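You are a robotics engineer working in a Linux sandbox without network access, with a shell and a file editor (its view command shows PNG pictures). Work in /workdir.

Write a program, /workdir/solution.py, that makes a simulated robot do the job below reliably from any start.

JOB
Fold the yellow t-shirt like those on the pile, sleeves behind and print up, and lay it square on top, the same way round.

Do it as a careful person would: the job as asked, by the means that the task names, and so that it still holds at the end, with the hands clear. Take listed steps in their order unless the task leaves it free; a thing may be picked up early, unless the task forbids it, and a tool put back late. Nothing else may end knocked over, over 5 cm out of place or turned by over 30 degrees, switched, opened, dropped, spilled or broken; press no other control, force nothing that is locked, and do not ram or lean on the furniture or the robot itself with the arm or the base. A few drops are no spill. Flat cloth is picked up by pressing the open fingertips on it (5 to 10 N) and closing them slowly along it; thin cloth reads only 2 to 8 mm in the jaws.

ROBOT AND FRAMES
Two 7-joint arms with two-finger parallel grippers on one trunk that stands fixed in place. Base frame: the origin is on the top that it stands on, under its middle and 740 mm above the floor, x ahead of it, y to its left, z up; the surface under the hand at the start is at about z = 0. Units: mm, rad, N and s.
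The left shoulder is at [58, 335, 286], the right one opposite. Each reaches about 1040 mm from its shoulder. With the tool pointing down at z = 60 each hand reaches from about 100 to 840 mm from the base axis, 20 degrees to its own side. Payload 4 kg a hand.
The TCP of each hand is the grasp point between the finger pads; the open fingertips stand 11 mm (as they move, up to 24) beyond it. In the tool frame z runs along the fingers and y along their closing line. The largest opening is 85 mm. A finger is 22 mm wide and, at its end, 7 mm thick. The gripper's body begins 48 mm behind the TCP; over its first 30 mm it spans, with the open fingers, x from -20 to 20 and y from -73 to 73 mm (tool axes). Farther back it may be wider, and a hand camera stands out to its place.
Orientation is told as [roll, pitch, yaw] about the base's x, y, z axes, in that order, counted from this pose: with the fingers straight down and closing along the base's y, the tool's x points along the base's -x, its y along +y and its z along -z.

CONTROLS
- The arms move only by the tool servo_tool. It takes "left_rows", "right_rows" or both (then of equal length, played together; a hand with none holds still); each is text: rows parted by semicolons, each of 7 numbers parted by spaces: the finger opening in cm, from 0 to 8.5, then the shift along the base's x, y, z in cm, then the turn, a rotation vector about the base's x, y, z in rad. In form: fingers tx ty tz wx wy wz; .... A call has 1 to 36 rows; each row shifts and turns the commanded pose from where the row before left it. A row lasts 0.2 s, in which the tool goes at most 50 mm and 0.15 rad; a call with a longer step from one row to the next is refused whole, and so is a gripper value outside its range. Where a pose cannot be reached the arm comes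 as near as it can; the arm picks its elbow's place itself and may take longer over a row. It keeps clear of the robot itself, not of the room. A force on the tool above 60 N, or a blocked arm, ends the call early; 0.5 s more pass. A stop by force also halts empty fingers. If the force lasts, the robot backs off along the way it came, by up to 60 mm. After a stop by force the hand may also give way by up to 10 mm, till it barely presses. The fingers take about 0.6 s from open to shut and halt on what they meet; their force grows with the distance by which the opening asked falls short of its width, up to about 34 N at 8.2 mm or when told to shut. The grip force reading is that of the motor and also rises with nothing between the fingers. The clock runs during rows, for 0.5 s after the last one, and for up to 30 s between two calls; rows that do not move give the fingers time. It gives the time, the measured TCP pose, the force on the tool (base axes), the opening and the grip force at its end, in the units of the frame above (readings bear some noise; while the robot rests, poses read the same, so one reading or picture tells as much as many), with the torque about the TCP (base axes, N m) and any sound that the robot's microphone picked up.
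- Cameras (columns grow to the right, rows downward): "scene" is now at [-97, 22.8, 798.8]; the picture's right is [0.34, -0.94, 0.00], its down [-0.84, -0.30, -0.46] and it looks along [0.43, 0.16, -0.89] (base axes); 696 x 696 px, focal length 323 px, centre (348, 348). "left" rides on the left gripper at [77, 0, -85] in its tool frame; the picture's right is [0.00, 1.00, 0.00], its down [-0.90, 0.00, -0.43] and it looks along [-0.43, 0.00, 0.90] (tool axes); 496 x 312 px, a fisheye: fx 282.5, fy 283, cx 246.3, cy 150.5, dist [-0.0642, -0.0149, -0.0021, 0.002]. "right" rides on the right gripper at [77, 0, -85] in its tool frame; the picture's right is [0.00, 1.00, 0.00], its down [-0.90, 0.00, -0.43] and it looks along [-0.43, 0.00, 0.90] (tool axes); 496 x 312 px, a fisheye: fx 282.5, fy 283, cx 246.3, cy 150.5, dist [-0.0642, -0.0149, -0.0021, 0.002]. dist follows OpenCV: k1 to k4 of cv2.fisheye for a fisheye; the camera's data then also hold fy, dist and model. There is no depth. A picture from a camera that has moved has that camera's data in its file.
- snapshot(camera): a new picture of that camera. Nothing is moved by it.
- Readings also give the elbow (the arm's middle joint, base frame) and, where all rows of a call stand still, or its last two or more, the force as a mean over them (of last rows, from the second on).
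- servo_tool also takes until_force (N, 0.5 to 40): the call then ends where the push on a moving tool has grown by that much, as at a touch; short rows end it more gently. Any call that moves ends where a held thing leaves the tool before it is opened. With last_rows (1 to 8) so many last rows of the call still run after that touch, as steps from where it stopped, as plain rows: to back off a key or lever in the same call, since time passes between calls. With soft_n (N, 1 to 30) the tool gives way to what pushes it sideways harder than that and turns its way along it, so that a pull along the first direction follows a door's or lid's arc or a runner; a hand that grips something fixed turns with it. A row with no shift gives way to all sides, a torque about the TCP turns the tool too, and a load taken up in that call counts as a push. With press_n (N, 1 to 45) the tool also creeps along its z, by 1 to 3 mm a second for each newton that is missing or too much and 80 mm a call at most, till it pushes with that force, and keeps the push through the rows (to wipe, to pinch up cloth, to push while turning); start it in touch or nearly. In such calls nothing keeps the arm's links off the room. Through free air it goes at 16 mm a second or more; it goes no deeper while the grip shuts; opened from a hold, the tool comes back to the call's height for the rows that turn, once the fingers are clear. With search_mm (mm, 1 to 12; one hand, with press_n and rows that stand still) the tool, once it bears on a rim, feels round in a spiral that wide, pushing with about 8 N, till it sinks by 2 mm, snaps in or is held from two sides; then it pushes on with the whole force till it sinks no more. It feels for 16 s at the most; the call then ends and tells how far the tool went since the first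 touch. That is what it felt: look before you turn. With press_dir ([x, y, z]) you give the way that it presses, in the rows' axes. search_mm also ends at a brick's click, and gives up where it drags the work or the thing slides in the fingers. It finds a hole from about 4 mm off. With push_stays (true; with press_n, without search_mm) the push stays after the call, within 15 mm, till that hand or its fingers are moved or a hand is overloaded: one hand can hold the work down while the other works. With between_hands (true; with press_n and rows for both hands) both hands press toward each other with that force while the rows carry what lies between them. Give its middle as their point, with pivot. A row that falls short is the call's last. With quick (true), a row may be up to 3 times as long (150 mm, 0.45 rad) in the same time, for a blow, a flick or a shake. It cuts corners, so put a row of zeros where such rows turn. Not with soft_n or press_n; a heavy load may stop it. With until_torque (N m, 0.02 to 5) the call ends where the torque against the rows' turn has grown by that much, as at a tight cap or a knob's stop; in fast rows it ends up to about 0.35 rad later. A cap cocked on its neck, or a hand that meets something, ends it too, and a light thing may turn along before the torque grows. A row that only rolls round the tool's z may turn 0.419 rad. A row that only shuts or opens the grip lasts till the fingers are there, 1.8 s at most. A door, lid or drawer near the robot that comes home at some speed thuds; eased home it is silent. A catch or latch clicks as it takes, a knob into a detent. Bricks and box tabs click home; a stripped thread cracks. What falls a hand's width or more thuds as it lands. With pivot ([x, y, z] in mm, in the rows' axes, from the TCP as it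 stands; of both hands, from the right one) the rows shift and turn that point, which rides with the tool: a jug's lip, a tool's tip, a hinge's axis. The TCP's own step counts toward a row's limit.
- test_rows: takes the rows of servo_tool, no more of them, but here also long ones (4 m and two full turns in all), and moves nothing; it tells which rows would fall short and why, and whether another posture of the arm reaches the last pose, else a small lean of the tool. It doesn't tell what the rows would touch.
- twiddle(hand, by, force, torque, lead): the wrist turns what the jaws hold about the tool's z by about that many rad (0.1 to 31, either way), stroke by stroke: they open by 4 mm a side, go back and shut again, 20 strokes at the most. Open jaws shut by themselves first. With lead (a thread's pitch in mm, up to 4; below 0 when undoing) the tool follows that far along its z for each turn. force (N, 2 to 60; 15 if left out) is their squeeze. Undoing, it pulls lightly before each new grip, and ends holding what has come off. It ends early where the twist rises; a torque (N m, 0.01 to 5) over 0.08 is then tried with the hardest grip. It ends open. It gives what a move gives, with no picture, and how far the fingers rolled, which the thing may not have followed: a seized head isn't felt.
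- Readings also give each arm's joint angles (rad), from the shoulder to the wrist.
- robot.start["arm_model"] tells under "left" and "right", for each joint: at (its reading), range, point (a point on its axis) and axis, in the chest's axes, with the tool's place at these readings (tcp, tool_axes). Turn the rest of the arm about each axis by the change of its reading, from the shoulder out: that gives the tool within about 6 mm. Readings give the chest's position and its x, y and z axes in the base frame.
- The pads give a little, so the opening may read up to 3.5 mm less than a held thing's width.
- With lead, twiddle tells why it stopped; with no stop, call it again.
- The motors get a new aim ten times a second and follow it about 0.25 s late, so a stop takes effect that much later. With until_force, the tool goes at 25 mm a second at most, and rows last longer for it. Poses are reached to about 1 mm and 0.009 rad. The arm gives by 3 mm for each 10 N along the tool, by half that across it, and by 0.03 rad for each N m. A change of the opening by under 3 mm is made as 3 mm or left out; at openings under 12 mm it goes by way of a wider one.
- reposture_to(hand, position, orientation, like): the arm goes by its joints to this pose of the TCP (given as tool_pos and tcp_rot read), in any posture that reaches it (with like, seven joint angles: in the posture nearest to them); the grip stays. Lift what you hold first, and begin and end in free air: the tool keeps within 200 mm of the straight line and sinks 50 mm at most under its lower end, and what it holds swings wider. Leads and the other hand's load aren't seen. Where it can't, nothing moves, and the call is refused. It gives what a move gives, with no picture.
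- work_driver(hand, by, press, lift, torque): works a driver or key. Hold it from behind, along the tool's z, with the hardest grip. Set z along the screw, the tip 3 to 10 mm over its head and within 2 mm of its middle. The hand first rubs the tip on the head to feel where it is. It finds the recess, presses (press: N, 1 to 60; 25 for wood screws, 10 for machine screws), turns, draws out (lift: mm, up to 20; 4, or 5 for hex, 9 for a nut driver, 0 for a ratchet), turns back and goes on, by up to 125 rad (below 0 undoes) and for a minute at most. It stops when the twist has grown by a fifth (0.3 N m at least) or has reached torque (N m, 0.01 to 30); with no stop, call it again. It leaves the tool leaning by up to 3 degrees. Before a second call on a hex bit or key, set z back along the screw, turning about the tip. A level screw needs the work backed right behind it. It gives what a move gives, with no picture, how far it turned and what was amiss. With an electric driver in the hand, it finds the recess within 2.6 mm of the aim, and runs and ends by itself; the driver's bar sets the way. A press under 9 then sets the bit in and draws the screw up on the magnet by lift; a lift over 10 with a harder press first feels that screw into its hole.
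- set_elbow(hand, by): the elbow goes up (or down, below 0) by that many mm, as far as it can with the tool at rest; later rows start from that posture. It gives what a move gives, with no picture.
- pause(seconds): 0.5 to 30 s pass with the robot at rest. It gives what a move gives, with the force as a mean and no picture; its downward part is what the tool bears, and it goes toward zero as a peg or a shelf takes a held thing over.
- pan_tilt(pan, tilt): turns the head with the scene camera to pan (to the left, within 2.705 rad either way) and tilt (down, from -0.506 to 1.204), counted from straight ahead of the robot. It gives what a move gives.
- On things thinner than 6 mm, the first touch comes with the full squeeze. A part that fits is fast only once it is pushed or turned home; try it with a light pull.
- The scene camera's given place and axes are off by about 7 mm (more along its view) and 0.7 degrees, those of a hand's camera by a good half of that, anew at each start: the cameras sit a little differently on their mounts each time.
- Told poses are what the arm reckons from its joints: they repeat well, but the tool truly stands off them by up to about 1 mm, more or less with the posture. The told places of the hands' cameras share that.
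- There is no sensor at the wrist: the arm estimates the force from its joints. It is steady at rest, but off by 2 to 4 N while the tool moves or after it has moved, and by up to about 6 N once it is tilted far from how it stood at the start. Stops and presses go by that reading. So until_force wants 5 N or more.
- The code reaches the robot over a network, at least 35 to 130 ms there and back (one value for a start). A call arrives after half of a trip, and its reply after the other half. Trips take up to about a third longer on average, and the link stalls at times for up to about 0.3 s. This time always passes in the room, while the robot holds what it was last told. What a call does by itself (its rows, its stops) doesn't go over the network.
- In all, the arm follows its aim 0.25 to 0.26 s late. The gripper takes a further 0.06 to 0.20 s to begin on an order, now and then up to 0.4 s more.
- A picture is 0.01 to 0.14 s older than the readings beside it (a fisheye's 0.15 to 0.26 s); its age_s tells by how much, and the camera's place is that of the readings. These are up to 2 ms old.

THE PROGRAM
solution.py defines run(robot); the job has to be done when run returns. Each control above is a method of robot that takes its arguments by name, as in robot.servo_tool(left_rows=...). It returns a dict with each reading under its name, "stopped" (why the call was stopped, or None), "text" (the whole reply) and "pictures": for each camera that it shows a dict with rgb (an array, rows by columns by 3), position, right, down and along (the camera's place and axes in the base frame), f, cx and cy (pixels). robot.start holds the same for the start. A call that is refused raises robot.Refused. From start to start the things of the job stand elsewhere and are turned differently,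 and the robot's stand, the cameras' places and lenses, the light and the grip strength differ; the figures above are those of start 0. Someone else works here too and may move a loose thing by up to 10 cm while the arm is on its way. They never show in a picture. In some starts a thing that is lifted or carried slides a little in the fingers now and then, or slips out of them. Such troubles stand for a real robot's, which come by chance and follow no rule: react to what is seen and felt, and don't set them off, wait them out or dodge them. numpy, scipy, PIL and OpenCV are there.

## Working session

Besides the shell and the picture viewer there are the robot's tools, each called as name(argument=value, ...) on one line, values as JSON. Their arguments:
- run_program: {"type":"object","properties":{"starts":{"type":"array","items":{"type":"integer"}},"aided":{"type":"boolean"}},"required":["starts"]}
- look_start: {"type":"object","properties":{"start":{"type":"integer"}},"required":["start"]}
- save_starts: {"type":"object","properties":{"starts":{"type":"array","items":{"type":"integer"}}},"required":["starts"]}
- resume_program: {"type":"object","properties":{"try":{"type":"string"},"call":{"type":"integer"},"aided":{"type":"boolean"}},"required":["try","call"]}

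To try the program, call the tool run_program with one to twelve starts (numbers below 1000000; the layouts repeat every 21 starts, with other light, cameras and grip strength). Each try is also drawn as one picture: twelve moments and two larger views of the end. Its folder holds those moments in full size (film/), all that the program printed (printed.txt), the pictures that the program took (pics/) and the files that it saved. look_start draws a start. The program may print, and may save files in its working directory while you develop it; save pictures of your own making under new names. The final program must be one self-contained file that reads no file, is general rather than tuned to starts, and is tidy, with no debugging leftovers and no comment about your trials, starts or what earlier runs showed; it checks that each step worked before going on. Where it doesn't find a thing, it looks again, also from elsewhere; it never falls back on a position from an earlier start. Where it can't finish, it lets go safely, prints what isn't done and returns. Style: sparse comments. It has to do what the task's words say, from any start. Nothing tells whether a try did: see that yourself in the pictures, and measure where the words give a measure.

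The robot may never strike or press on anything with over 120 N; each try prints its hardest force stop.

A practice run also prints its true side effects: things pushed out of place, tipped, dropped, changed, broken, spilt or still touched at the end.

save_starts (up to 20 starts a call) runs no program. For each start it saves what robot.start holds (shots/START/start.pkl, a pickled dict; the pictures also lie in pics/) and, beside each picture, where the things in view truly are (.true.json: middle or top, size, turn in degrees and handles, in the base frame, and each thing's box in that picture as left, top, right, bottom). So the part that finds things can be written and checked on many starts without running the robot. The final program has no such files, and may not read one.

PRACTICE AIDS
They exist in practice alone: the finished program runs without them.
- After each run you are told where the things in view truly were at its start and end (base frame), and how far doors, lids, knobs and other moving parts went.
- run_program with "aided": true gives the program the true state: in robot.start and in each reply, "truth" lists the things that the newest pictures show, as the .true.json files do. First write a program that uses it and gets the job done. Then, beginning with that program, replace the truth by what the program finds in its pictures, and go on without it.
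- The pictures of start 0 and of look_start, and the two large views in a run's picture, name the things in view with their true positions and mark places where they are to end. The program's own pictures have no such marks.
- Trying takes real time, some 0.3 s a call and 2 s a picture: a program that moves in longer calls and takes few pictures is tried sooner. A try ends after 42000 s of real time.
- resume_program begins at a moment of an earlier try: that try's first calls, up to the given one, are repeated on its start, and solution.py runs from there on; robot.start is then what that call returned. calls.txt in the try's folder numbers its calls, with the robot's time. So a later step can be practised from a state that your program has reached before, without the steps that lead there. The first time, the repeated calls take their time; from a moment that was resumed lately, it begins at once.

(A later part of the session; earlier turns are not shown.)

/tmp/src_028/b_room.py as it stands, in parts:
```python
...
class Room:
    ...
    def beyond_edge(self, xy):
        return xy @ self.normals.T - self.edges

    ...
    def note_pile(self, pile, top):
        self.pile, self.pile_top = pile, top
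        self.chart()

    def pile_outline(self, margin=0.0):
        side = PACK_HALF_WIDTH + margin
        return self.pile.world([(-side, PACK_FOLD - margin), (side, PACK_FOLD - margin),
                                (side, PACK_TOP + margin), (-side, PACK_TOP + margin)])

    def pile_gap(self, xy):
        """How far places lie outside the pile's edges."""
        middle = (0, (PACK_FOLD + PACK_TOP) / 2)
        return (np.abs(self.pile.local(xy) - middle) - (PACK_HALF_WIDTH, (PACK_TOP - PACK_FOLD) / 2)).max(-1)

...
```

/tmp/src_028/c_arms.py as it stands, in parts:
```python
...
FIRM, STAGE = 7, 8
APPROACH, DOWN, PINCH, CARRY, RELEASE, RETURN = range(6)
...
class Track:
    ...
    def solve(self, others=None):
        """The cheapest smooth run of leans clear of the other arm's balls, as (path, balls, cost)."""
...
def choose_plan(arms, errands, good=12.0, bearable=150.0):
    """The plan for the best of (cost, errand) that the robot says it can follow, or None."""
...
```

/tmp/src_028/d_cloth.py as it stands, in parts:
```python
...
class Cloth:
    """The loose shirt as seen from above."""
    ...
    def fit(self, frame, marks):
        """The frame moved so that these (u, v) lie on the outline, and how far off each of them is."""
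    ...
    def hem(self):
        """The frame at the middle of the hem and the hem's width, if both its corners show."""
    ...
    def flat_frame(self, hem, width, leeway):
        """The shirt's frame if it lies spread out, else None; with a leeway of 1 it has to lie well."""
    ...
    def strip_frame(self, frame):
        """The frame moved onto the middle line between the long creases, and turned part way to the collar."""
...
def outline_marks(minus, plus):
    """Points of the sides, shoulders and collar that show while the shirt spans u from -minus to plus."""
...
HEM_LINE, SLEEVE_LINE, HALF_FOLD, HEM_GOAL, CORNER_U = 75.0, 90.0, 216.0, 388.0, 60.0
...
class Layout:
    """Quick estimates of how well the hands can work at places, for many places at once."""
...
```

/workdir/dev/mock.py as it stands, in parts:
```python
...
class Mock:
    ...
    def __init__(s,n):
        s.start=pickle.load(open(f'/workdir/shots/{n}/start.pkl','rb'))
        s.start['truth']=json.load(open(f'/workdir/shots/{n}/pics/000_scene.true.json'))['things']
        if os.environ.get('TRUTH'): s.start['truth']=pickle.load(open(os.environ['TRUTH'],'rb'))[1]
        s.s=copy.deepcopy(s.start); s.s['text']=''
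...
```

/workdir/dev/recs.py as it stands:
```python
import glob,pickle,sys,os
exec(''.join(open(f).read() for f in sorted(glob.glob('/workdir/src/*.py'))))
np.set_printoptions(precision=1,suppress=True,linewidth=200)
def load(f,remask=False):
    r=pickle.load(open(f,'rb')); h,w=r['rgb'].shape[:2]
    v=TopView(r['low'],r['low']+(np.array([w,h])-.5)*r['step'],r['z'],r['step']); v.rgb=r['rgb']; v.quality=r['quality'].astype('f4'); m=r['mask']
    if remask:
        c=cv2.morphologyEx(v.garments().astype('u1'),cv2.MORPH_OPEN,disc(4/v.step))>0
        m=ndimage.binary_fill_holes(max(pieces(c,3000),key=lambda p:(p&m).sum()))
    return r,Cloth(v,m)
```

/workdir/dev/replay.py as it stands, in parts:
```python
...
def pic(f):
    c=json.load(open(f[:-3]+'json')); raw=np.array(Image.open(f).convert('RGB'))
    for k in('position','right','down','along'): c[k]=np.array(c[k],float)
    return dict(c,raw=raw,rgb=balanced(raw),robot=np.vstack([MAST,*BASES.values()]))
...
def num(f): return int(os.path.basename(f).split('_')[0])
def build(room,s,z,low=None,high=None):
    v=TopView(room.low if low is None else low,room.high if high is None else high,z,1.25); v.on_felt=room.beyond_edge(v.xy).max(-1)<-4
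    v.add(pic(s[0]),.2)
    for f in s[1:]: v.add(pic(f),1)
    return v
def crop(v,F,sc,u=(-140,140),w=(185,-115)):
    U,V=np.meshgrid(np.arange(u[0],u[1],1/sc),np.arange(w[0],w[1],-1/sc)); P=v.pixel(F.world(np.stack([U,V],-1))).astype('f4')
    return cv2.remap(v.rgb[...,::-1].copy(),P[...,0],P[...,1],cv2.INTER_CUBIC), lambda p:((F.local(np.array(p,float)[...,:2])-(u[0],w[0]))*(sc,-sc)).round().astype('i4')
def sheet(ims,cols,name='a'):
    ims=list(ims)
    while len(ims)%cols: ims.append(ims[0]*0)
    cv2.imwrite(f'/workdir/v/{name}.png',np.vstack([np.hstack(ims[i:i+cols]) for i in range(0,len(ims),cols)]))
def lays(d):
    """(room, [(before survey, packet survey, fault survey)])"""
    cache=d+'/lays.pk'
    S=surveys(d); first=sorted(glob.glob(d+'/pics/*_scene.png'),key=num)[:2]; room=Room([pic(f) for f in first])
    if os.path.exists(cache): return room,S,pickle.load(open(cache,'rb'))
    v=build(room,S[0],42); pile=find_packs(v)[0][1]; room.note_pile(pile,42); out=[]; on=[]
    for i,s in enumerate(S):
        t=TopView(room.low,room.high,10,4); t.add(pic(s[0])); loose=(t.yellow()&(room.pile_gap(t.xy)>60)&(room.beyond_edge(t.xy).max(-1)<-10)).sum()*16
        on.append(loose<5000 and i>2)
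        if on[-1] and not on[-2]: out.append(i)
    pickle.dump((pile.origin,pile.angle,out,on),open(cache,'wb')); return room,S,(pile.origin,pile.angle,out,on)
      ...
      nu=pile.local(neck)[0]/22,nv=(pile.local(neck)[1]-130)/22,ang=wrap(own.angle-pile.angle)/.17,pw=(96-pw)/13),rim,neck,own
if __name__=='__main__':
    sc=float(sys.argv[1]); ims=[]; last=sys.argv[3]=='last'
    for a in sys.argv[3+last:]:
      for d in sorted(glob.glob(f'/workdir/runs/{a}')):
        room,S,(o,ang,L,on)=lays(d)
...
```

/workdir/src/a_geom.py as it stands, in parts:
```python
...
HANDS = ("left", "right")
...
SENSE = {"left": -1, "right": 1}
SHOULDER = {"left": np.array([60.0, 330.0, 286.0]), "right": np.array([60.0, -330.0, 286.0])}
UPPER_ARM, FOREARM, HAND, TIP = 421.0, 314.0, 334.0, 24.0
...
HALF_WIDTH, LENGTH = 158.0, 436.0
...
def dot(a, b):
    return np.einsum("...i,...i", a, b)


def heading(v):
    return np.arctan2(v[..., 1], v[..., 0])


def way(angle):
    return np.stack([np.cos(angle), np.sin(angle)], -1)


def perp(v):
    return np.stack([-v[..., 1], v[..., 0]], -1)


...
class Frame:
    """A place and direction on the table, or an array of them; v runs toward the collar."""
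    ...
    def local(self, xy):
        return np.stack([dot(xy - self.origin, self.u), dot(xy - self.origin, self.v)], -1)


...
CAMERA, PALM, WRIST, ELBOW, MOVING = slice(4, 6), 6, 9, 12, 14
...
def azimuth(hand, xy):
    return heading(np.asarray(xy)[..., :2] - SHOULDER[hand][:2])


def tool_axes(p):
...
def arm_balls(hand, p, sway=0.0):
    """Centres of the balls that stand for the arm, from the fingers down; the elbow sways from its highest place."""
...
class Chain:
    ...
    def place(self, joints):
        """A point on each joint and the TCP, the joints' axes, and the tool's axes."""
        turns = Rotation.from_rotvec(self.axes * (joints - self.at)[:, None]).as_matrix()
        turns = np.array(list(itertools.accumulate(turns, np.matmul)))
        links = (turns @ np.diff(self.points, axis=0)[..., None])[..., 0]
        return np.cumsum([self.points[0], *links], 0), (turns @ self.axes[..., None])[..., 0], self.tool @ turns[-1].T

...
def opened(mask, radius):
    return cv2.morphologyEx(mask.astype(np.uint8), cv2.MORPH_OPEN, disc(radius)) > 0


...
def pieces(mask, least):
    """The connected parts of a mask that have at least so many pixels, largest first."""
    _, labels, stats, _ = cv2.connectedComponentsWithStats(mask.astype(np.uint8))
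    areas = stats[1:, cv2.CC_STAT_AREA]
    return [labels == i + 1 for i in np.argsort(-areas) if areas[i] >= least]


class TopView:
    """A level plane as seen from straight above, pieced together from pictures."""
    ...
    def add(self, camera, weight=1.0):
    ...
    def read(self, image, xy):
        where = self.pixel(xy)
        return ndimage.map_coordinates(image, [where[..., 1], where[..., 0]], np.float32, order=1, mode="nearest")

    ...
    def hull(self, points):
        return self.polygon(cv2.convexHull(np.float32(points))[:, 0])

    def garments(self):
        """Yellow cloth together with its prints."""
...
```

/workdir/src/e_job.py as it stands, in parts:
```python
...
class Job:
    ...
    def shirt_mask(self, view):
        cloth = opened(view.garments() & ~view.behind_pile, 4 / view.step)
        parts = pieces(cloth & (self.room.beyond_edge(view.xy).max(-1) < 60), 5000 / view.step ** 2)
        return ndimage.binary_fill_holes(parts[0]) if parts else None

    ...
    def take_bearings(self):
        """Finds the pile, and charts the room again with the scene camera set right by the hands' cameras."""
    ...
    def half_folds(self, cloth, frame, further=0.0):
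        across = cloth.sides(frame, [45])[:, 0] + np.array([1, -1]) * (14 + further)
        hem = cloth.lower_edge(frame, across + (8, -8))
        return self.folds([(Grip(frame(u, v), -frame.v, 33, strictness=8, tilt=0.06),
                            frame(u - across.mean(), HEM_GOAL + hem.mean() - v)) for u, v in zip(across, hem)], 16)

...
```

View /workdir/v/a.png

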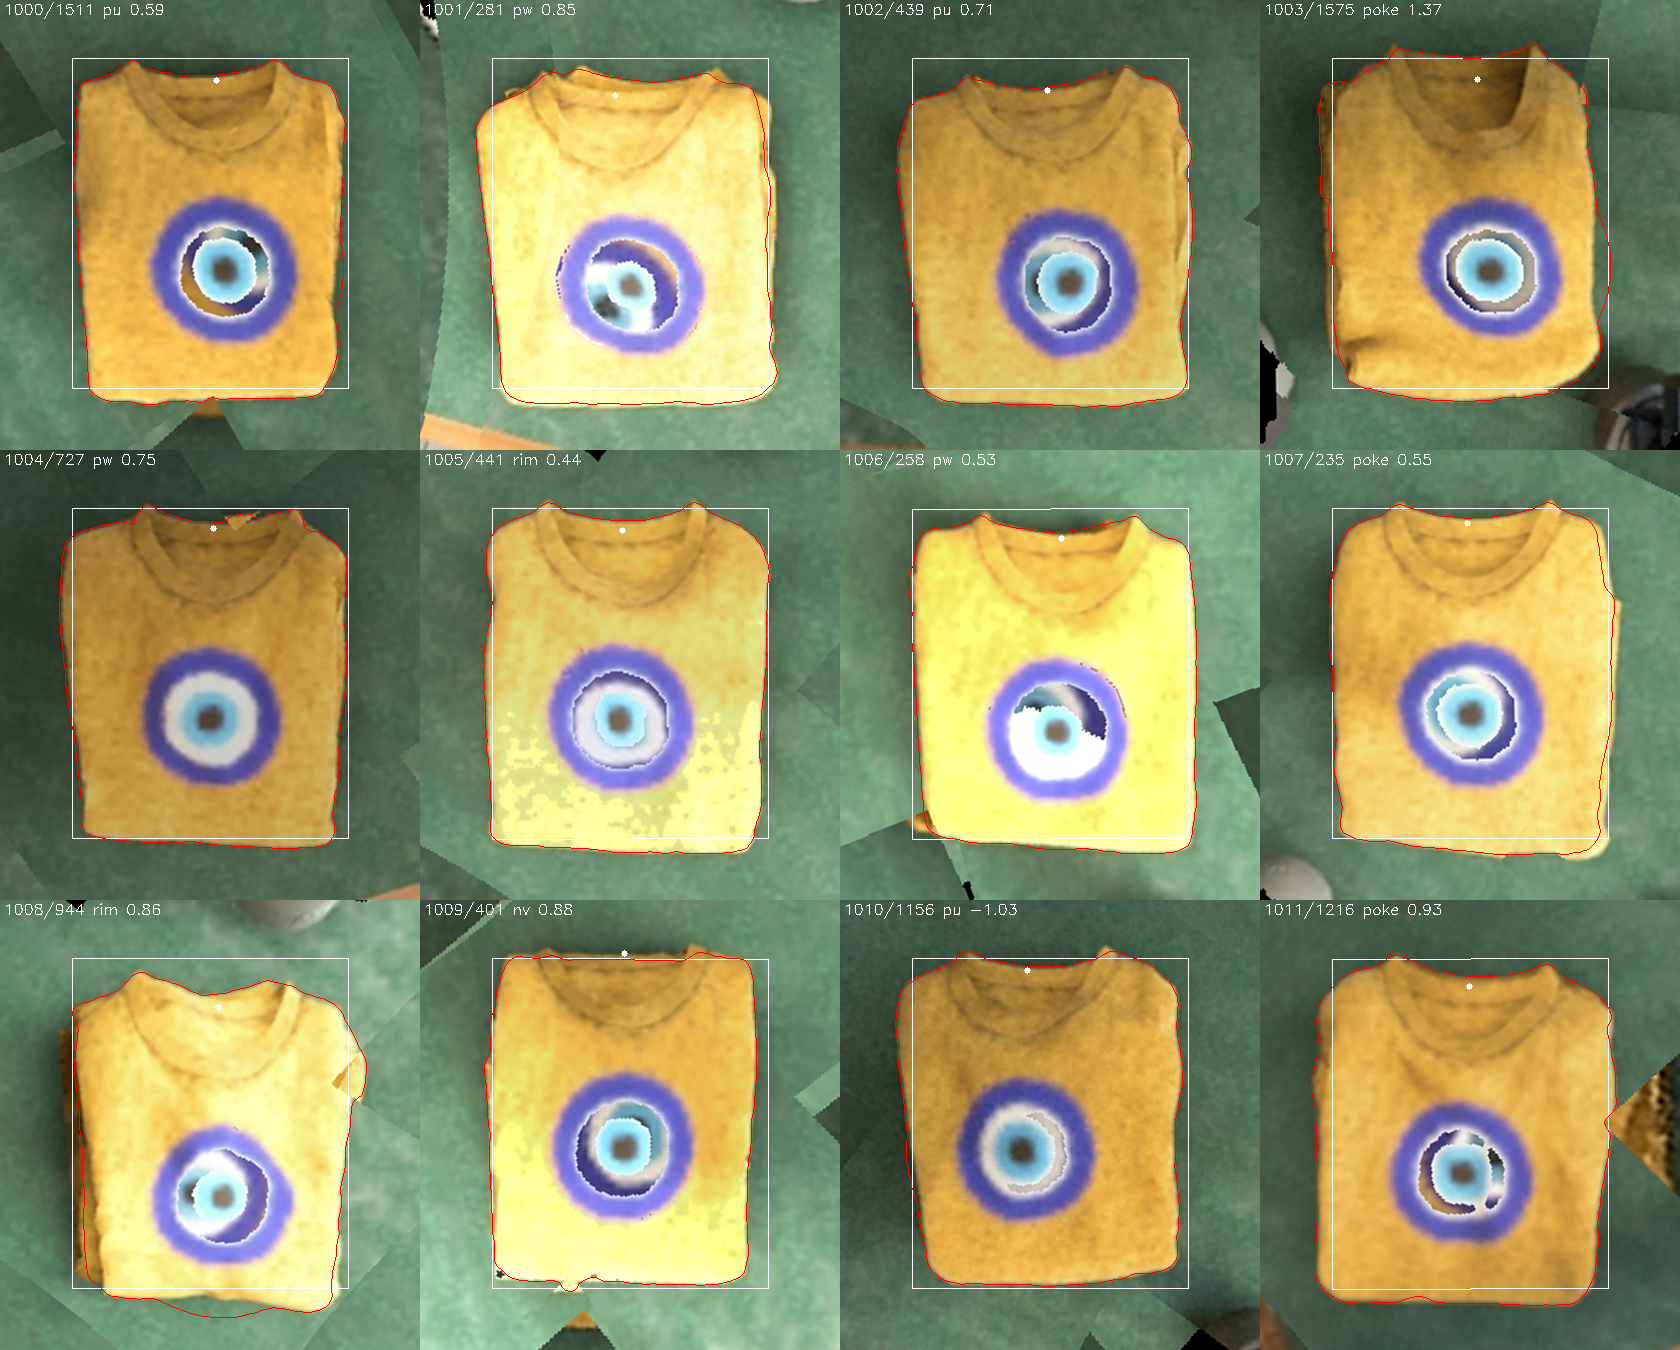

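```bash
cd /workdir && cat > /tmp/r2.py <<'EOF'
import sys
__name__='x'
exec(open('/workdir/dev/replay.py').read())
ims=[]; sc=.62
for n in sys.argv[1:]:
    d=glob.glob('/workdir/runs/'+n)[0]; room,S,(o,ang,L,on)=lays(d); room.note_pile(Frame(o,ang),42)
    for i in L:
        # flat, one side, strip, packet, result
        js=[i-5,i-4,i-3,i-2]
        v=build(room,S[i-3],4); m=opened(v.garments()&(room.pile_gap(v.xy)>25)&(room.beyond_edge(v.xy).max(-1)<10),3); c=Cloth(v,pieces(m,2000)[0]); ax=np.linalg.svd(c.points-c.centre,full_matrices=False)[2][0]
        v=build(room,S[i-2],10); m=opened(v.garments()&(room.pile_gap(v.xy)>25)&(room.beyond_edge(v.xy).max(-1)<10),3); p=Cloth(v,pieces(m,2000)[0]); ax=ax*np.sign(ax@(p.centre-c.centre)); F=Frame(c.centre,heading(ax))
        row=[]
        for j,u in zip(js,(260,260,140,140)):
            im,px=crop(build(room,S[j],4),F,sc,(-u,u),(250,-250)); cv2.putText(im,f"{d[-4:]}/{num(S[j][0])}",(3,14),0,.45,(255,255,255),1); row.append(im)
        v=build(room,S[i],62,o-300,o+300); im,px=crop(v,room.pile,sc*1.6,(-140,140),(190,190-500/1.6)); cv2.polylines(im,[px(room.pile_outline())],True,(255,255,255),1); row.append(im[:len(row[0])]); ims.append(np.hstack([r[:310] for r in row]))
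sheet(ims,2)
EOF
python3 /tmp/r2.py 028_start1003 028_start1004 028_start1008
```

```text
(no output)
```

View /workdir/v/a.png

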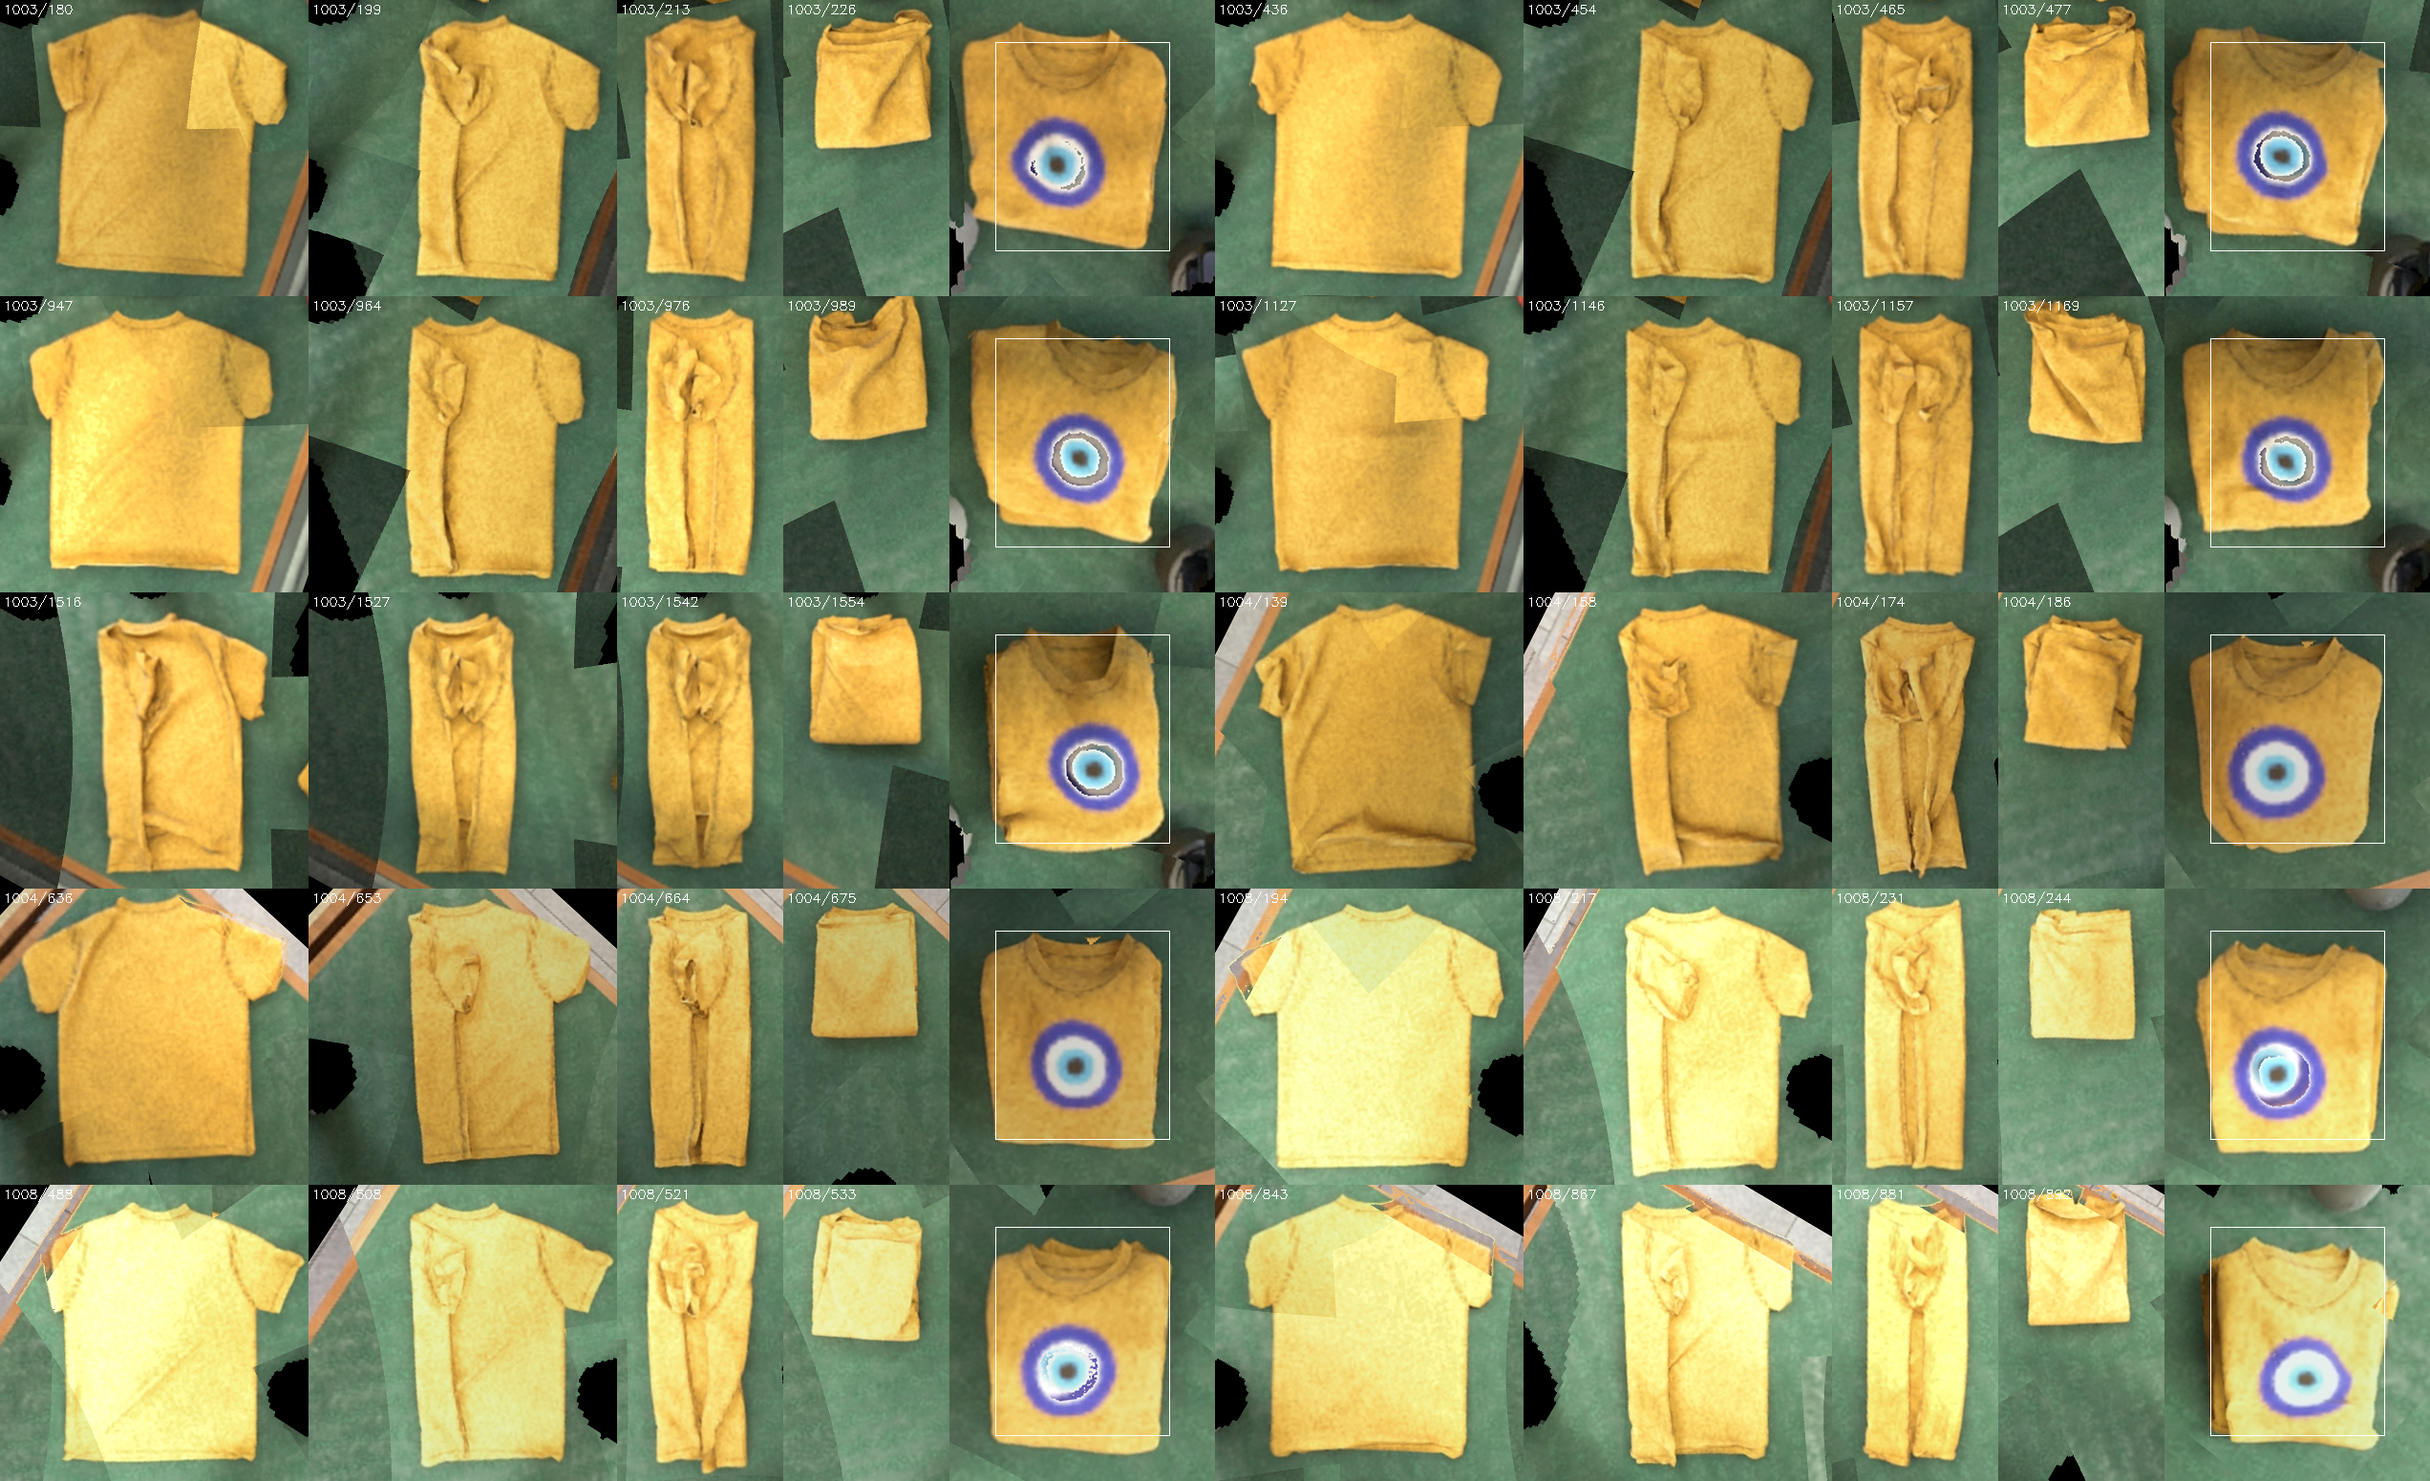

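```bash
cd /workdir && cat dev/harn.py; sed -n 1,60p dev/sim.py | cut -c1-220; ls shots | tr '\n' ' '
```

```text
# python3 -i style harness: exec(open('dev/harn.py').read()); job=make(n)
import sys,os
os.environ['OMP_NUM_THREADS']='1'; os.environ['OPENBLAS_NUM_THREADS']='1'
def make(n):
    src=open('/workdir/dev/sim.py').read().replace("n=int(sys.argv[1])",f"n={n}").replace("M['run'](Mock(n))","")
    g={}; exec(src,g); globals().update({k:v for k,v in g.items() if not k.startswith('__')})
    job=Job(Spy(Mock(n))); job.take_bearings(); job.arms.go_home(); job.layout=Layout(job.room); return job
# offline mock: python3 dev/sim.py START [faceup]
import sys,os,pickle,json,copy,runpy,numpy as np,cv2
from scipy.spatial.transform import Rotation as Rot
n=int(sys.argv[1]); os.makedirs(f'/tmp/m_start{n}',exist_ok=True); os.chdir(f'/tmp/m_start{n}'); os.system('rm -f *.pkl')
M=runpy.run_path('/workdir/solution.py'); globals().update({k:v for k,v in M.items() if not k.startswith('__') and k!='n'})
PILES={8:(70,-565,-100),19:(242,-519,-90)}
def fill(poly):
    poly=np.array(poly,float); g=grid(np.arange(-300,300,2.),np.arange(-60,520,2.)); m=np.zeros((600,640),'u1'); cv2.fillPoly(m,[(poly+(320,70)).astype('i4')],1)
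    return g[m[(g[:,1]+70).astype(int),(g[:,0]+320).astype(int)]>0]
class Mock:
    class Refused(Exception): pass
    def __init__(s,n):
        s.start=pickle.load(open(f'/workdir/shots/{n%21}/start.pkl','rb')); T=json.load(open(f'/workdir/shots/{n%21}/pics/000_scene.true.json'))['things']
        s.s={k:copy.deepcopy(v) for k,v in s.start.items() if k not in('pictures','arm_model')}; s.s['text']=''
        s.a=Arms(s); s.room=Room([s.a.picture('scene',s.start)]); s.a.reading=s.s
        P=[t for t in T if 'folded' in t['name']]; x,y,yaw=PILES[n%21] if n%21 in PILES else (*max(P,key=lambda t:t['centre'][2])['centre'][:2],max(P,key=lambda t:t['centre'][2])['yaw'])
        f=Frame((x,y),np.radians(yaw+90)); s.pile=Frame(f(0,-36),f.angle)
        t=[t for t in T if 'souvenir' in t['name']][0]; c=np.array(t['centre'][:2]); s.pts=fill(np.array(t['corners'])[:,:2]-c+(0,200))+c-(0,200); s.state='heap'; s.up=n>=21; s.printat=None; s.held={}; s.ymax=0
    def paint(s):
        v=TopView((-600,-1100),(1100,1100),0,2); im=np.full(v.rgb.shape,(130,128,128),'u1')
        for k in range(4):
            if k%2 and not s.room.open[k]: im[s.room.beyond_edge(v.xy)[...,k]>0]=(90,102,90)
        b=s.room.beyond_edge(v.xy).max(-1); im[b<22]=(160,100,55); im[b<0]=(70,95,72)
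        def eye(im,c):
            for r,col in((46,(70,60,170)),(34,(230,230,230)),(20,(90,160,210)),(8,(40,40,40))): cv2.circle(im,tuple(v.pixel(c).round().astype(int)),r//2,col,-1)
        m=np.zeros(im.shape[:2],'u1'); p=v.pixel(s.pts).round().astype(int); m[p[:,1],p[:,0]]=1; m=cv2.morphologyEx(m,cv2.MORPH_CLOSE,np.ones((3,3)))>0
        top=np.zeros_like(im); top[v.polygon(s.pile.world([(-92,-74),(92,-74),(92,128),(50,146),(0,130),(-50,146),(-92,128)]))]=(215,160,60); eye(top,s.pile.origin)
        L=top if s.state=='done' else im; L[m]=(215,160,60)
        if s.printat is not None: eye(L,s.printat)
        return v,im,top
    def snapshot(s,camera):
        if camera=='scene': c=dict(s.start['pictures']['scene'])
        else:
            p=s.a.pose(camera); ax=np.array(tool_axes(p)); m=s.a.mount[camera]; c=dict(m,position=p[:3]+m['position']@ax,**{k:m[k]@ax for k in('right','down','along')})
        H,W=c['rgb'].shape[:2]; X,Y=np.meshgrid((np.arange(W)-c['cx'])/c['f'],(np.arange(H)-c['cy'])/c.get('fy',c['f'])); r=np.hypot(X,Y)+1e-9
        if camera=='scene': a=np.arctan(r)
        else: t=np.linspace(0,1.4,200); a=np.interp(r,t*(1+sum(k*t**(2*i+2) for i,k in enumerate(c['dist']))),t)
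        d=(np.sin(a)*X/r)[...,None]*c['right']+(np.sin(a)*Y/r)[...,None]*c['down']+np.cos(a)[...,None]*c['along']
        v,im,top=s.paint(); out=None
        for z,L in((3,im),(42,top)):
            px=v.pixel(np.array(c['position'][:2])+d[...,:2]*((z-c['position'][2])/np.minimum(d[...,2],-1e-3))[...,None]).astype('f4'); o=cv2.remap(L,px[...,0],px[...,1],cv2.INTER_NEAREST)
            out=o if out is None else np.where(o.any(-1,keepdims=True),o,out)
        c['rgb']=cv2.GaussianBlur(out,(0,0),.7); return dict(s.s,pictures={camera:c})
    def test_rows(s,**k):
        for h in HANDS:
            if h+'_rows' in k:
                R=np.array([[float(x) for x in r.split()] for r in k[h+'_rows'].split(';')]); assert len(R)<=36
                if norm(R[:,1:4]).sum()>400 or norm(R[:,4:]).sum()>12.5: log('  test too long'); raise s.Refused()
        return dict(text='every row is in reach')
    def ik(s,h,q):
        C=s.a.chains[h]; pos=np.array(s.s[h+'_tool_pos']); goal=(Rot.from_euler('xyz',s.s[h+'_tcp_rot']).as_matrix()@np.diag([-1,1,-1.])).T
        for k in range(8):
            P,X,T=C.place(q); m=np.r_[(pos-P[-1])/1000,np.cross(T,goal).sum(0)/2]*(1/(5-k) if k<5 else 1); J=np.c_[np.cross(X,P[-1]-P[:-1])/1000,X]
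            q=q+J@np.linalg.solve(J.T@J+1e-4*np.eye(6),m)
        s.s[h+'_joint angles']=list(q); s.s[h+'_elbow']=C.place(q)[0][3]; return q
    def reposture_to(s,hand,position,orientation,like):
        s.ik(hand,np.array(like)); s.s['time']+=1.6; return copy.deepcopy(s.s)
    def let(s):
        a={h:p for h,p in s.held.items()}; b={h:s.a.pose(h)[:2] for h in a}; A=np.array(list(a.values())); B=np.array(list(b.values())); t=unit(s.travel); s.held={}
        f=Frame(B.mean(0),heading(-t))
0 1 10 11 12 13 14 15 16 17 18 19 2 3 4 5 6 7 8 9 
```

save_starts(starts=[1000,1001,1002,1003,1004,1005,1006,1007,1008,1009,1010,1011])

```text
shots/1000: start.pkl, pics/000_scene.true.json, pics/000_right.true.json, pics/000_left.true.json
shots/1001: start.pkl, pics/000_scene.true.json, pics/000_right.true.json, pics/000_left.true.json
shots/1002: start.pkl, pics/000_scene.true.json, pics/000_right.true.json, pics/000_left.true.json
shots/1003: start.pkl, pics/000_scene.true.json, pics/000_right.true.json, pics/000_left.true.json
shots/1004: start.pkl, pics/000_scene.true.json, pics/000_right.true.json, pics/000_left.true.json
shots/1005: start.pkl, pics/000_scene.true.json, pics/000_right.true.json, pics/000_left.true.json
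shots/1006: start.pkl, pics/000_scene.true.json, pics/000_right.true.json, pics/000_left.true.json
shots/1007: start.pkl, pics/000_scene.true.json, pics/000_right.true.json, pics/000_left.true.json
shots/1008: start.pkl, pics/000_scene.true.json, pics/000_right.true.json, pics/000_left.true.json
shots/1009: start.pkl, pics/000_scene.true.json, pics/000_right.true.json, pics/000_left.true.json
shots/1010: start.pkl, pics/000_scene.true.json, pics/000_right.true.json, pics/000_left.true.json
shots/1011: start.pkl, pics/000_scene.true.json, pics/000_right.true.json, pics/000_left.true.json
```

```bash
cd /workdir && cat > dev/replan.py <<'EOF'
# re-plans the folds of a final-build try from its pictures
_n=__name__; __name__='x'
exec(open('/workdir/dev/replay.py').read()); __name__=_n
import copy
from scipy.spatial.transform import Rotation as Rot
class Fake:
    class Refused(Exception): pass
    def __init__(s,n): s.start=pickle.load(open(f'/workdir/shots/{n}/start.pkl','rb'))
    def test_rows(s,**k): return dict(text='ok')
def put(arms,h,p):
    r=arms.reading; x,y,z=tool_axes(p); r[h+'_tool_pos']=p[:3]-TIP*z; goal=np.array([x,y,z]); r[h+'_tcp_rot']=Rot.from_matrix(goal.T@np.diag([-1,1,-1.])).as_euler('xyz')
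    C=arms.chains[h]; b=arm_balls(h,p); out=azimuth(h,b[WRIST]); tilt=np.arcsin(dot(b[ELBOW,:2]-SHOULDER[h][:2],way(out))/UPPER_ARM); q=np.array([SENSE[h]*out,tilt,0,1.5,0,1.4,SENSE[h]*(p[3]-out)])
    for k in range(10):
        P,X,T=C.place(q); m=np.r_[(r[h+'_tool_pos']-P[-1])/1000,np.cross(T,goal).sum(0)/2]; J=np.c_[np.cross(X,P[-1]-P[:-1])/1000,X]; q=q+J@np.linalg.solve(J.T@J+1e-4*np.eye(6),m)
    r[h+'_joint angles']=list(q); r[h+'_elbow']=C.place(q)[0][3]
def make(d):
    room,S,(o,ang,L,on)=lays(d); job=Job(Fake(int(d.split('start')[1]))); job.arms.reading=dict(job.arms.reading)
    close=build(room,S[0],42); sc=sorted(glob.glob(d+'/pics/*_scene.png'),key=num)
    job.scene=lambda:pic(sc[2]); job.room.note_pile(Frame(o,ang),42); job.see_pile=lambda:close; job.take_bearings()
    job.arms.go_home=lambda:None
    for h in HANDS: put(job.arms,h,job.arms.home[h])
    job.layout=Layout(job.room); job.S,job.L,job.on=S,L,on; return job
def cloth_at(job,j,z=4):
    room=job.room; v=TopView(room.low,room.high,z,1.25); v.on_felt=room.beyond_edge(v.xy).max(-1)<-4
    for k,f in enumerate(job.S[j]):
        c=pic(f)
        if not k: c['position']=c['position']+job.scene_shift
        fresh=v.add(c,1 if k else .2); foot,eye=room.pile_outline(9),c['position']; top=eye[:2]+(foot-eye[:2])*(eye[2]-z)/(eye[2]-42); v.behind_pile[fresh]=v.hull([*foot,*top])[fresh]
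    m=job.shirt_mask(v); return None if m is None else Cloth(v,m)
def tell(plan,F,full=False):
    if plan is None: return print('   none')
    for h,p in plan.paths.items():
        g=plan.errand[h][0]; st=p[:,STAGE]; i=np.flatnonzero(st==PINCH)[0]; e=np.flatnonzero(st==CARRY)[-1]; r=np.flatnonzero(st==RELEASE)
        l=lambda k:np.array([p[k,4:6]@F.u,p[k,4:6]@F.v]).round(2).tolist(); sk=(p[i,3]-heading(perp(g.out))+np.pi/2)%np.pi-np.pi/2
        print(f'   {h[0]} c{plan.cost:.0f} at {F.local(g.at).round()} skew {sk:.2f} lean',l(i),'end',F.local(p[e,:2]).round(),l(e),'rel',*[l(k) for k in r])
        if full:
            for k in range(i,r[-1]+3): print('        ',int(st[k]),F.local(p[k,:2]).round(),p[k,2].round(),l(k))
if __name__=='__main__':
  for a in sys.argv[1:]:
    for d in sorted(glob.glob(f'/workdir/runs/{a}')):
        job=make(d)
        for i in job.L:
            try:
                c=cloth_at(job,i-5); F=c.flat_frame(*c.hem(),2); c1=cloth_at(job,i-4); F,_=c1.fit(F,outline_marks(SLEEVE_LINE,HALF_WIDTH)); c2=cloth_at(job,i-3); F=c2.strip_frame(F)
            except Exception as e: print('skip',e); continue
            print(d[-4:],num(job.S[i-2][0]),F.origin,round(np.degrees(F.angle))); tell(choose_plan(job.arms,job.half_folds(c2,F),5),F)
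EOF
time python3 dev/replan.py '028_start100[0348]' 028_start1010 028_start1011
```

```text
Traceback (most recent call last):
  File "/workdir/dev/replan.py", line 41, in <module>
    job=make(d)
  File "/workdir/dev/replan.py", line 19, in make
    job.scene=lambda:pic(sc[2]); job.room.note_pile(Frame(o,ang),42); job.see_pile=lambda:close; job.take_bearings()
                                                                                                 ~~~~~~~~~~~~~~~~~^^
  File "<string>", line 1442, in take_bearings
ValueError: operands could not be broadcast together with shapes (1064,654) (1060,647) 

real	0m1.985s
user	0m1.756s
sys	0m0.324s
```

```bash
cd /workdir && sed -i 's/close=build(room,S\[0\],42)/close=build(job.room,S[0],42)/' dev/replan.py && time OMP_NUM_THREADS=1 python3 dev/replan.py '028_start100[0348]' 028_start1010 028_start1011
```

```text
1000 179 [525.3  38. ] 147
   r c3 at [58. 26.] skew 0.00 lean [-0.28, 0.06] end [ 58. 394.] [0.0, 0.0] rel [0.0, 0.0] [0.0, 0.0] [-0.04, 0.17] [-0.04, 0.17]
   l c3 at [-76.  40.] skew 0.00 lean [0.0, 0.06] end [-70. 381.] [0.56, -0.06] rel [0.56, -0.06] [0.56, -0.06] [0.56, -0.06] [0.45, 0.01]
skip Value after * must be an iterable, not NoneType
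1000 693 [532.3  33.9] 149
   r c5 at [59. 31.] skew 0.00 lean [-0.66, 0.06] end [ 61. 391.] [-0.17, -0.04] rel [-0.17, -0.04] [-0.17, -0.04] [-0.11, 0.06] [-0.11, 0.06]
   l c5 at [-80.  37.] skew 0.00 lean [-0.0, 0.06] end [-69. 385.] [0.56, -0.04] rel [0.56, -0.04] [0.56, -0.04] [0.62, 0.06] [0.62, 0.06]
1000 880 [433.2   1.7] 102
   r c6 at [67. 28.] skew 0.35 lean [-0.3, 0.17] end [ 57. 386.] [-0.17, 0.22] rel [-0.17, 0.22] [-0.17, 0.22] [-0.17, 0.22] [-0.2, 0.34]
   l c6 at [-64.  31.] skew 0.00 lean [0.12, 0.06] end [-62. 386.] [0.15, -0.1] rel [0.15, -0.1] [0.15, -0.1] [0.15, -0.1] [0.12, 0.03]
1000 1064 [521.8  47.3] 150
   r c5 at [58. 28.] skew 0.00 lean [-0.17, 0.06] end [ 60. 392.] [0.0, 0.0] rel [0.0, 0.0] [0.0, 0.0] [-0.04, 0.17] [-0.04, 0.17]
   l c5 at [-74.  38.] skew 0.00 lean [0.06, 0.06] end [-64. 378.] [0.51, 0.13] rel [0.51, 0.13] [0.51, 0.13] [0.51, 0.13] [0.41, 0.2]
1000 1256 [532.9  46.5] 150
   r c5 at [62. 29.] skew 0.00 lean [-0.67, 0.06] end [ 55. 394.] [-0.34, -0.09] rel [-0.34, -0.09] [-0.34, -0.09] [-0.45, -0.03] [-0.39, 0.08]
   l c5 at [-65.  42.] skew 0.00 lean [0.17, 0.06] end [-59. 382.] [0.56, -0.03] rel [0.56, -0.03] [0.56, -0.03] [0.62, 0.08] [0.51, 0.14]
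1000 1463 [535.5  55.5] 147
   r c7 at [58. 27.] skew 0.00 lean [-0.73, 0.06] end [ 55. 393.] [-0.35, -0.07] rel [-0.35, -0.07] [-0.35, -0.07] [-0.38, 0.1] [-0.31, 0.21]
   l c7 at [-69.  37.] skew 0.00 lean [0.0, 0.06] end [-63. 383.] [0.45, 0.0] rel [0.45, 0.0] [0.45, 0.0] [0.45, 0.0] [0.45, 0.0]
1003 226 [371.3 379.5] -107
   r c23 at [77. 22.] skew 0.35 lean [0.61, -0.16] end [ 79. 388.] [-0.07, -0.24] rel [-0.07, -0.24] [-0.07, -0.24] [-0.07, -0.24] [-0.07, -0.24]
   l c23 at [-65.  28.] skew -0.35 lean [1.06, 0.45] end [-63. 388.] [0.12, -0.04] rel [0.12, -0.04] [0.12, -0.04] [0.16, 0.08] [0.12, -0.04]
1003 477 [377.8 380. ] -109
   r c26 at [74. 25.] skew 0.75 lean [0.33, -0.22] end [ 80. 384.] [-0.16, -0.08] rel [-0.16, -0.08] [-0.16, -0.08] [-0.16, -0.08] [-0.12, 0.04]
   l c26 at [-72.  29.] skew -0.35 lean [0.97, 0.42] end [-65. 389.] [0.08, -0.16] rel [0.08, -0.16] [0.08, -0.16] [0.08, -0.16] [0.12, -0.04]
1003 989 [392.7 373.7] -109
   r c25 at [71. 23.] skew 0.75 lean [0.33, -0.22] end [ 79. 385.] [-0.16, -0.08] rel [-0.16, -0.08] [-0.16, -0.08] [-0.16, -0.08] [-0.12, 0.04]
   l c25 at [-73.  29.] skew -0.35 lean [0.97, 0.42] end [-64. 388.] [0.08, -0.16] rel [0.08, -0.16] [0.08, -0.16] [0.12, -0.04] [0.12, -0.04]
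1003 1169 [378.  383.8] -107
   r c22 at [65. 30.] skew 0.35 lean [0.61, -0.16] end [ 77. 387.] [-0.16, -0.08] rel [-0.16, -0.08] [-0.16, -0.08] [-0.16, -0.08] [-0.12, 0.04]
   l c22 at [-72.  33.] skew -0.35 lean [1.06, 0.45] end [-60. 389.] [0.08, -0.16] rel [0.08, -0.16] [0.08, -0.16] [0.12, -0.04] [0.12, -0.04]
skip Value after * must be an iterable, not NoneType
1004 186 [ 179.3 -242.5] 67
   r c3 at [-37.  34.] skew 0.00 lean [0.44, 0.06] end [-52. 397.] [0.29, -0.26] rel [0.29, -0.26] [0.29, -0.26] [0.29, -0.26] [0.34, -0.15]
   l c3 at [84. 51.] skew 0.00 lean [-0.0, 0.06] end [ 60. 377.] [-0.11, 0.05] rel [-0.11, 0.05] [-0.11, 0.05] [-0.07, 0.16] [-0.11, 0.05]
1004 675 [122.7 -56.7] -43
   r c4 at [-65.  24.] skew 0.00 lean [-0.18, 0.06] end [-71. 389.] [0.0, 0.0] rel [0.0, 0.0] [0.0, 0.0] [0.0, 0.0] [0.0, 0.0]
   l c4 at [67. 27.] skew 0.00 lean [-0.45, 0.06] end [ 57. 384.] [-0.27, 0.08] rel [-0.27, 0.08] [-0.27, 0.08] [-0.36, 0.16] [-0.28, 0.25]
1008 244 [ 165.5 -217. ] 63
   r c2 at [-64.  16.] skew 0.00 lean [0.45, 0.06] end [-59. 388.] [0.28, -0.28] rel [0.28, -0.28] [0.28, -0.28] [0.28, -0.28] [0.22, -0.11]
   l c2 at [72. 16.] skew 0.00 lean [-0.28, 0.06] end [ 59. 388.] [-0.06, -0.11] rel [-0.06, -0.11] [-0.06, -0.11] [-0.06, -0.11] [-0.06, -0.11]
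1008 533 [ 172.9 -246.3] 63
   r c5 at [-39.  33.] skew 0.00 lean [0.45, 0.06] end [-54. 389.] [0.33, -0.17] rel [0.33, -0.17] [0.33, -0.17] [0.33, -0.17] [0.22, -0.12]
   l c5 at [85. 34.] skew 0.00 lean [-0.45, 0.06] end [ 53. 388.] [-0.12, -0.22] rel [-0.12, -0.22] [-0.12, -0.22] [-0.12, -0.22] [-0.23, -0.16]
1008 892 [109.2 -42.8] -32
   r c6 at [-75.  28.] skew 0.00 lean [-0.17, 0.06] end [-69. 386.] [0.04, -0.17] rel [0.04, -0.17] [0.04, -0.17] [0.04, -0.17] [0.0, 0.0]
   l c6 at [57. 25.] skew 0.00 lean [-0.38, 0.06] end [ 58. 390.] [-0.34, -0.08] rel [-0.34, -0.08] [-0.34, -0.08] [-0.34, -0.08] [-0.28, 0.02]
1010 615 [406.6 473.5] -109
   r c22 at [65. 32.] skew 0.75 lean [0.65, -0.53] end [ 74. 383.] [-0.28, -0.04] rel [-0.28, -0.04] [-0.28, -0.04] [-0.28, -0.04] [-0.24, 0.08]
   l c22 at [-69.  34.] skew 0.00 lean [1.07, 0.06] end [-58. 387.] [0.04, -0.28] rel [0.04, -0.28] [0.04, -0.28] [0.04, -0.28] [0.08, -0.16]
1010 1105 [596.  180.7] 162
   r c13 at [51. 40.] skew 0.00 lean [-0.75, 0.06] end [ 57. 395.] [-0.43, -0.12] rel [-0.43, -0.12] [-0.43, -0.12] [-0.51, 0.04] [-0.48, 0.15]
   l c13 at [-79.  53.] skew -0.35 lean [-0.11, 0.02] end [-72. 373.] [0.32, 0.16] rel [0.32, 0.16] [0.32, 0.16] [0.35, 0.28] [0.35, 0.28]
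1011 279 [ 136.1 -216. ] 31
   r c9 at [-68.  19.] skew 0.35 lean [0.61, -0.16] end [-56. 383.] [0.24, -0.15] rel [0.24, -0.15] [0.24, -0.15] [0.24, -0.15] [0.24, -0.15]
   l c9 at [60. 15.] skew 0.00 lean [-0.24, 0.06] end [ 57. 383.] [-0.13, 0.21] rel [-0.13, 0.21] [-0.13, 0.21] [-0.13, 0.21] [-0.13, 0.21]
skip Value after * must be an iterable, not NoneType
1011 944 [ 137.5 -242.6] 33
   r c12 at [-60.  15.] skew 0.35 lean [0.61, -0.16] end [-59. 388.] [0.24, -0.14] rel [0.24, -0.14] [0.24, -0.14] [0.24, -0.14] [0.24, -0.14]
   l c12 at [74. 20.] skew 0.35 lean [-0.07, 0.09] end [ 64. 385.] [-0.17, 0.04] rel [-0.17, 0.04] [-0.17, 0.04] [-0.07, 0.1] [-0.07, 0.1]
skip Value after * must be an iterable, not NoneType
real	1m43.419s
user	1m40.111s
sys	0m3.260s
```

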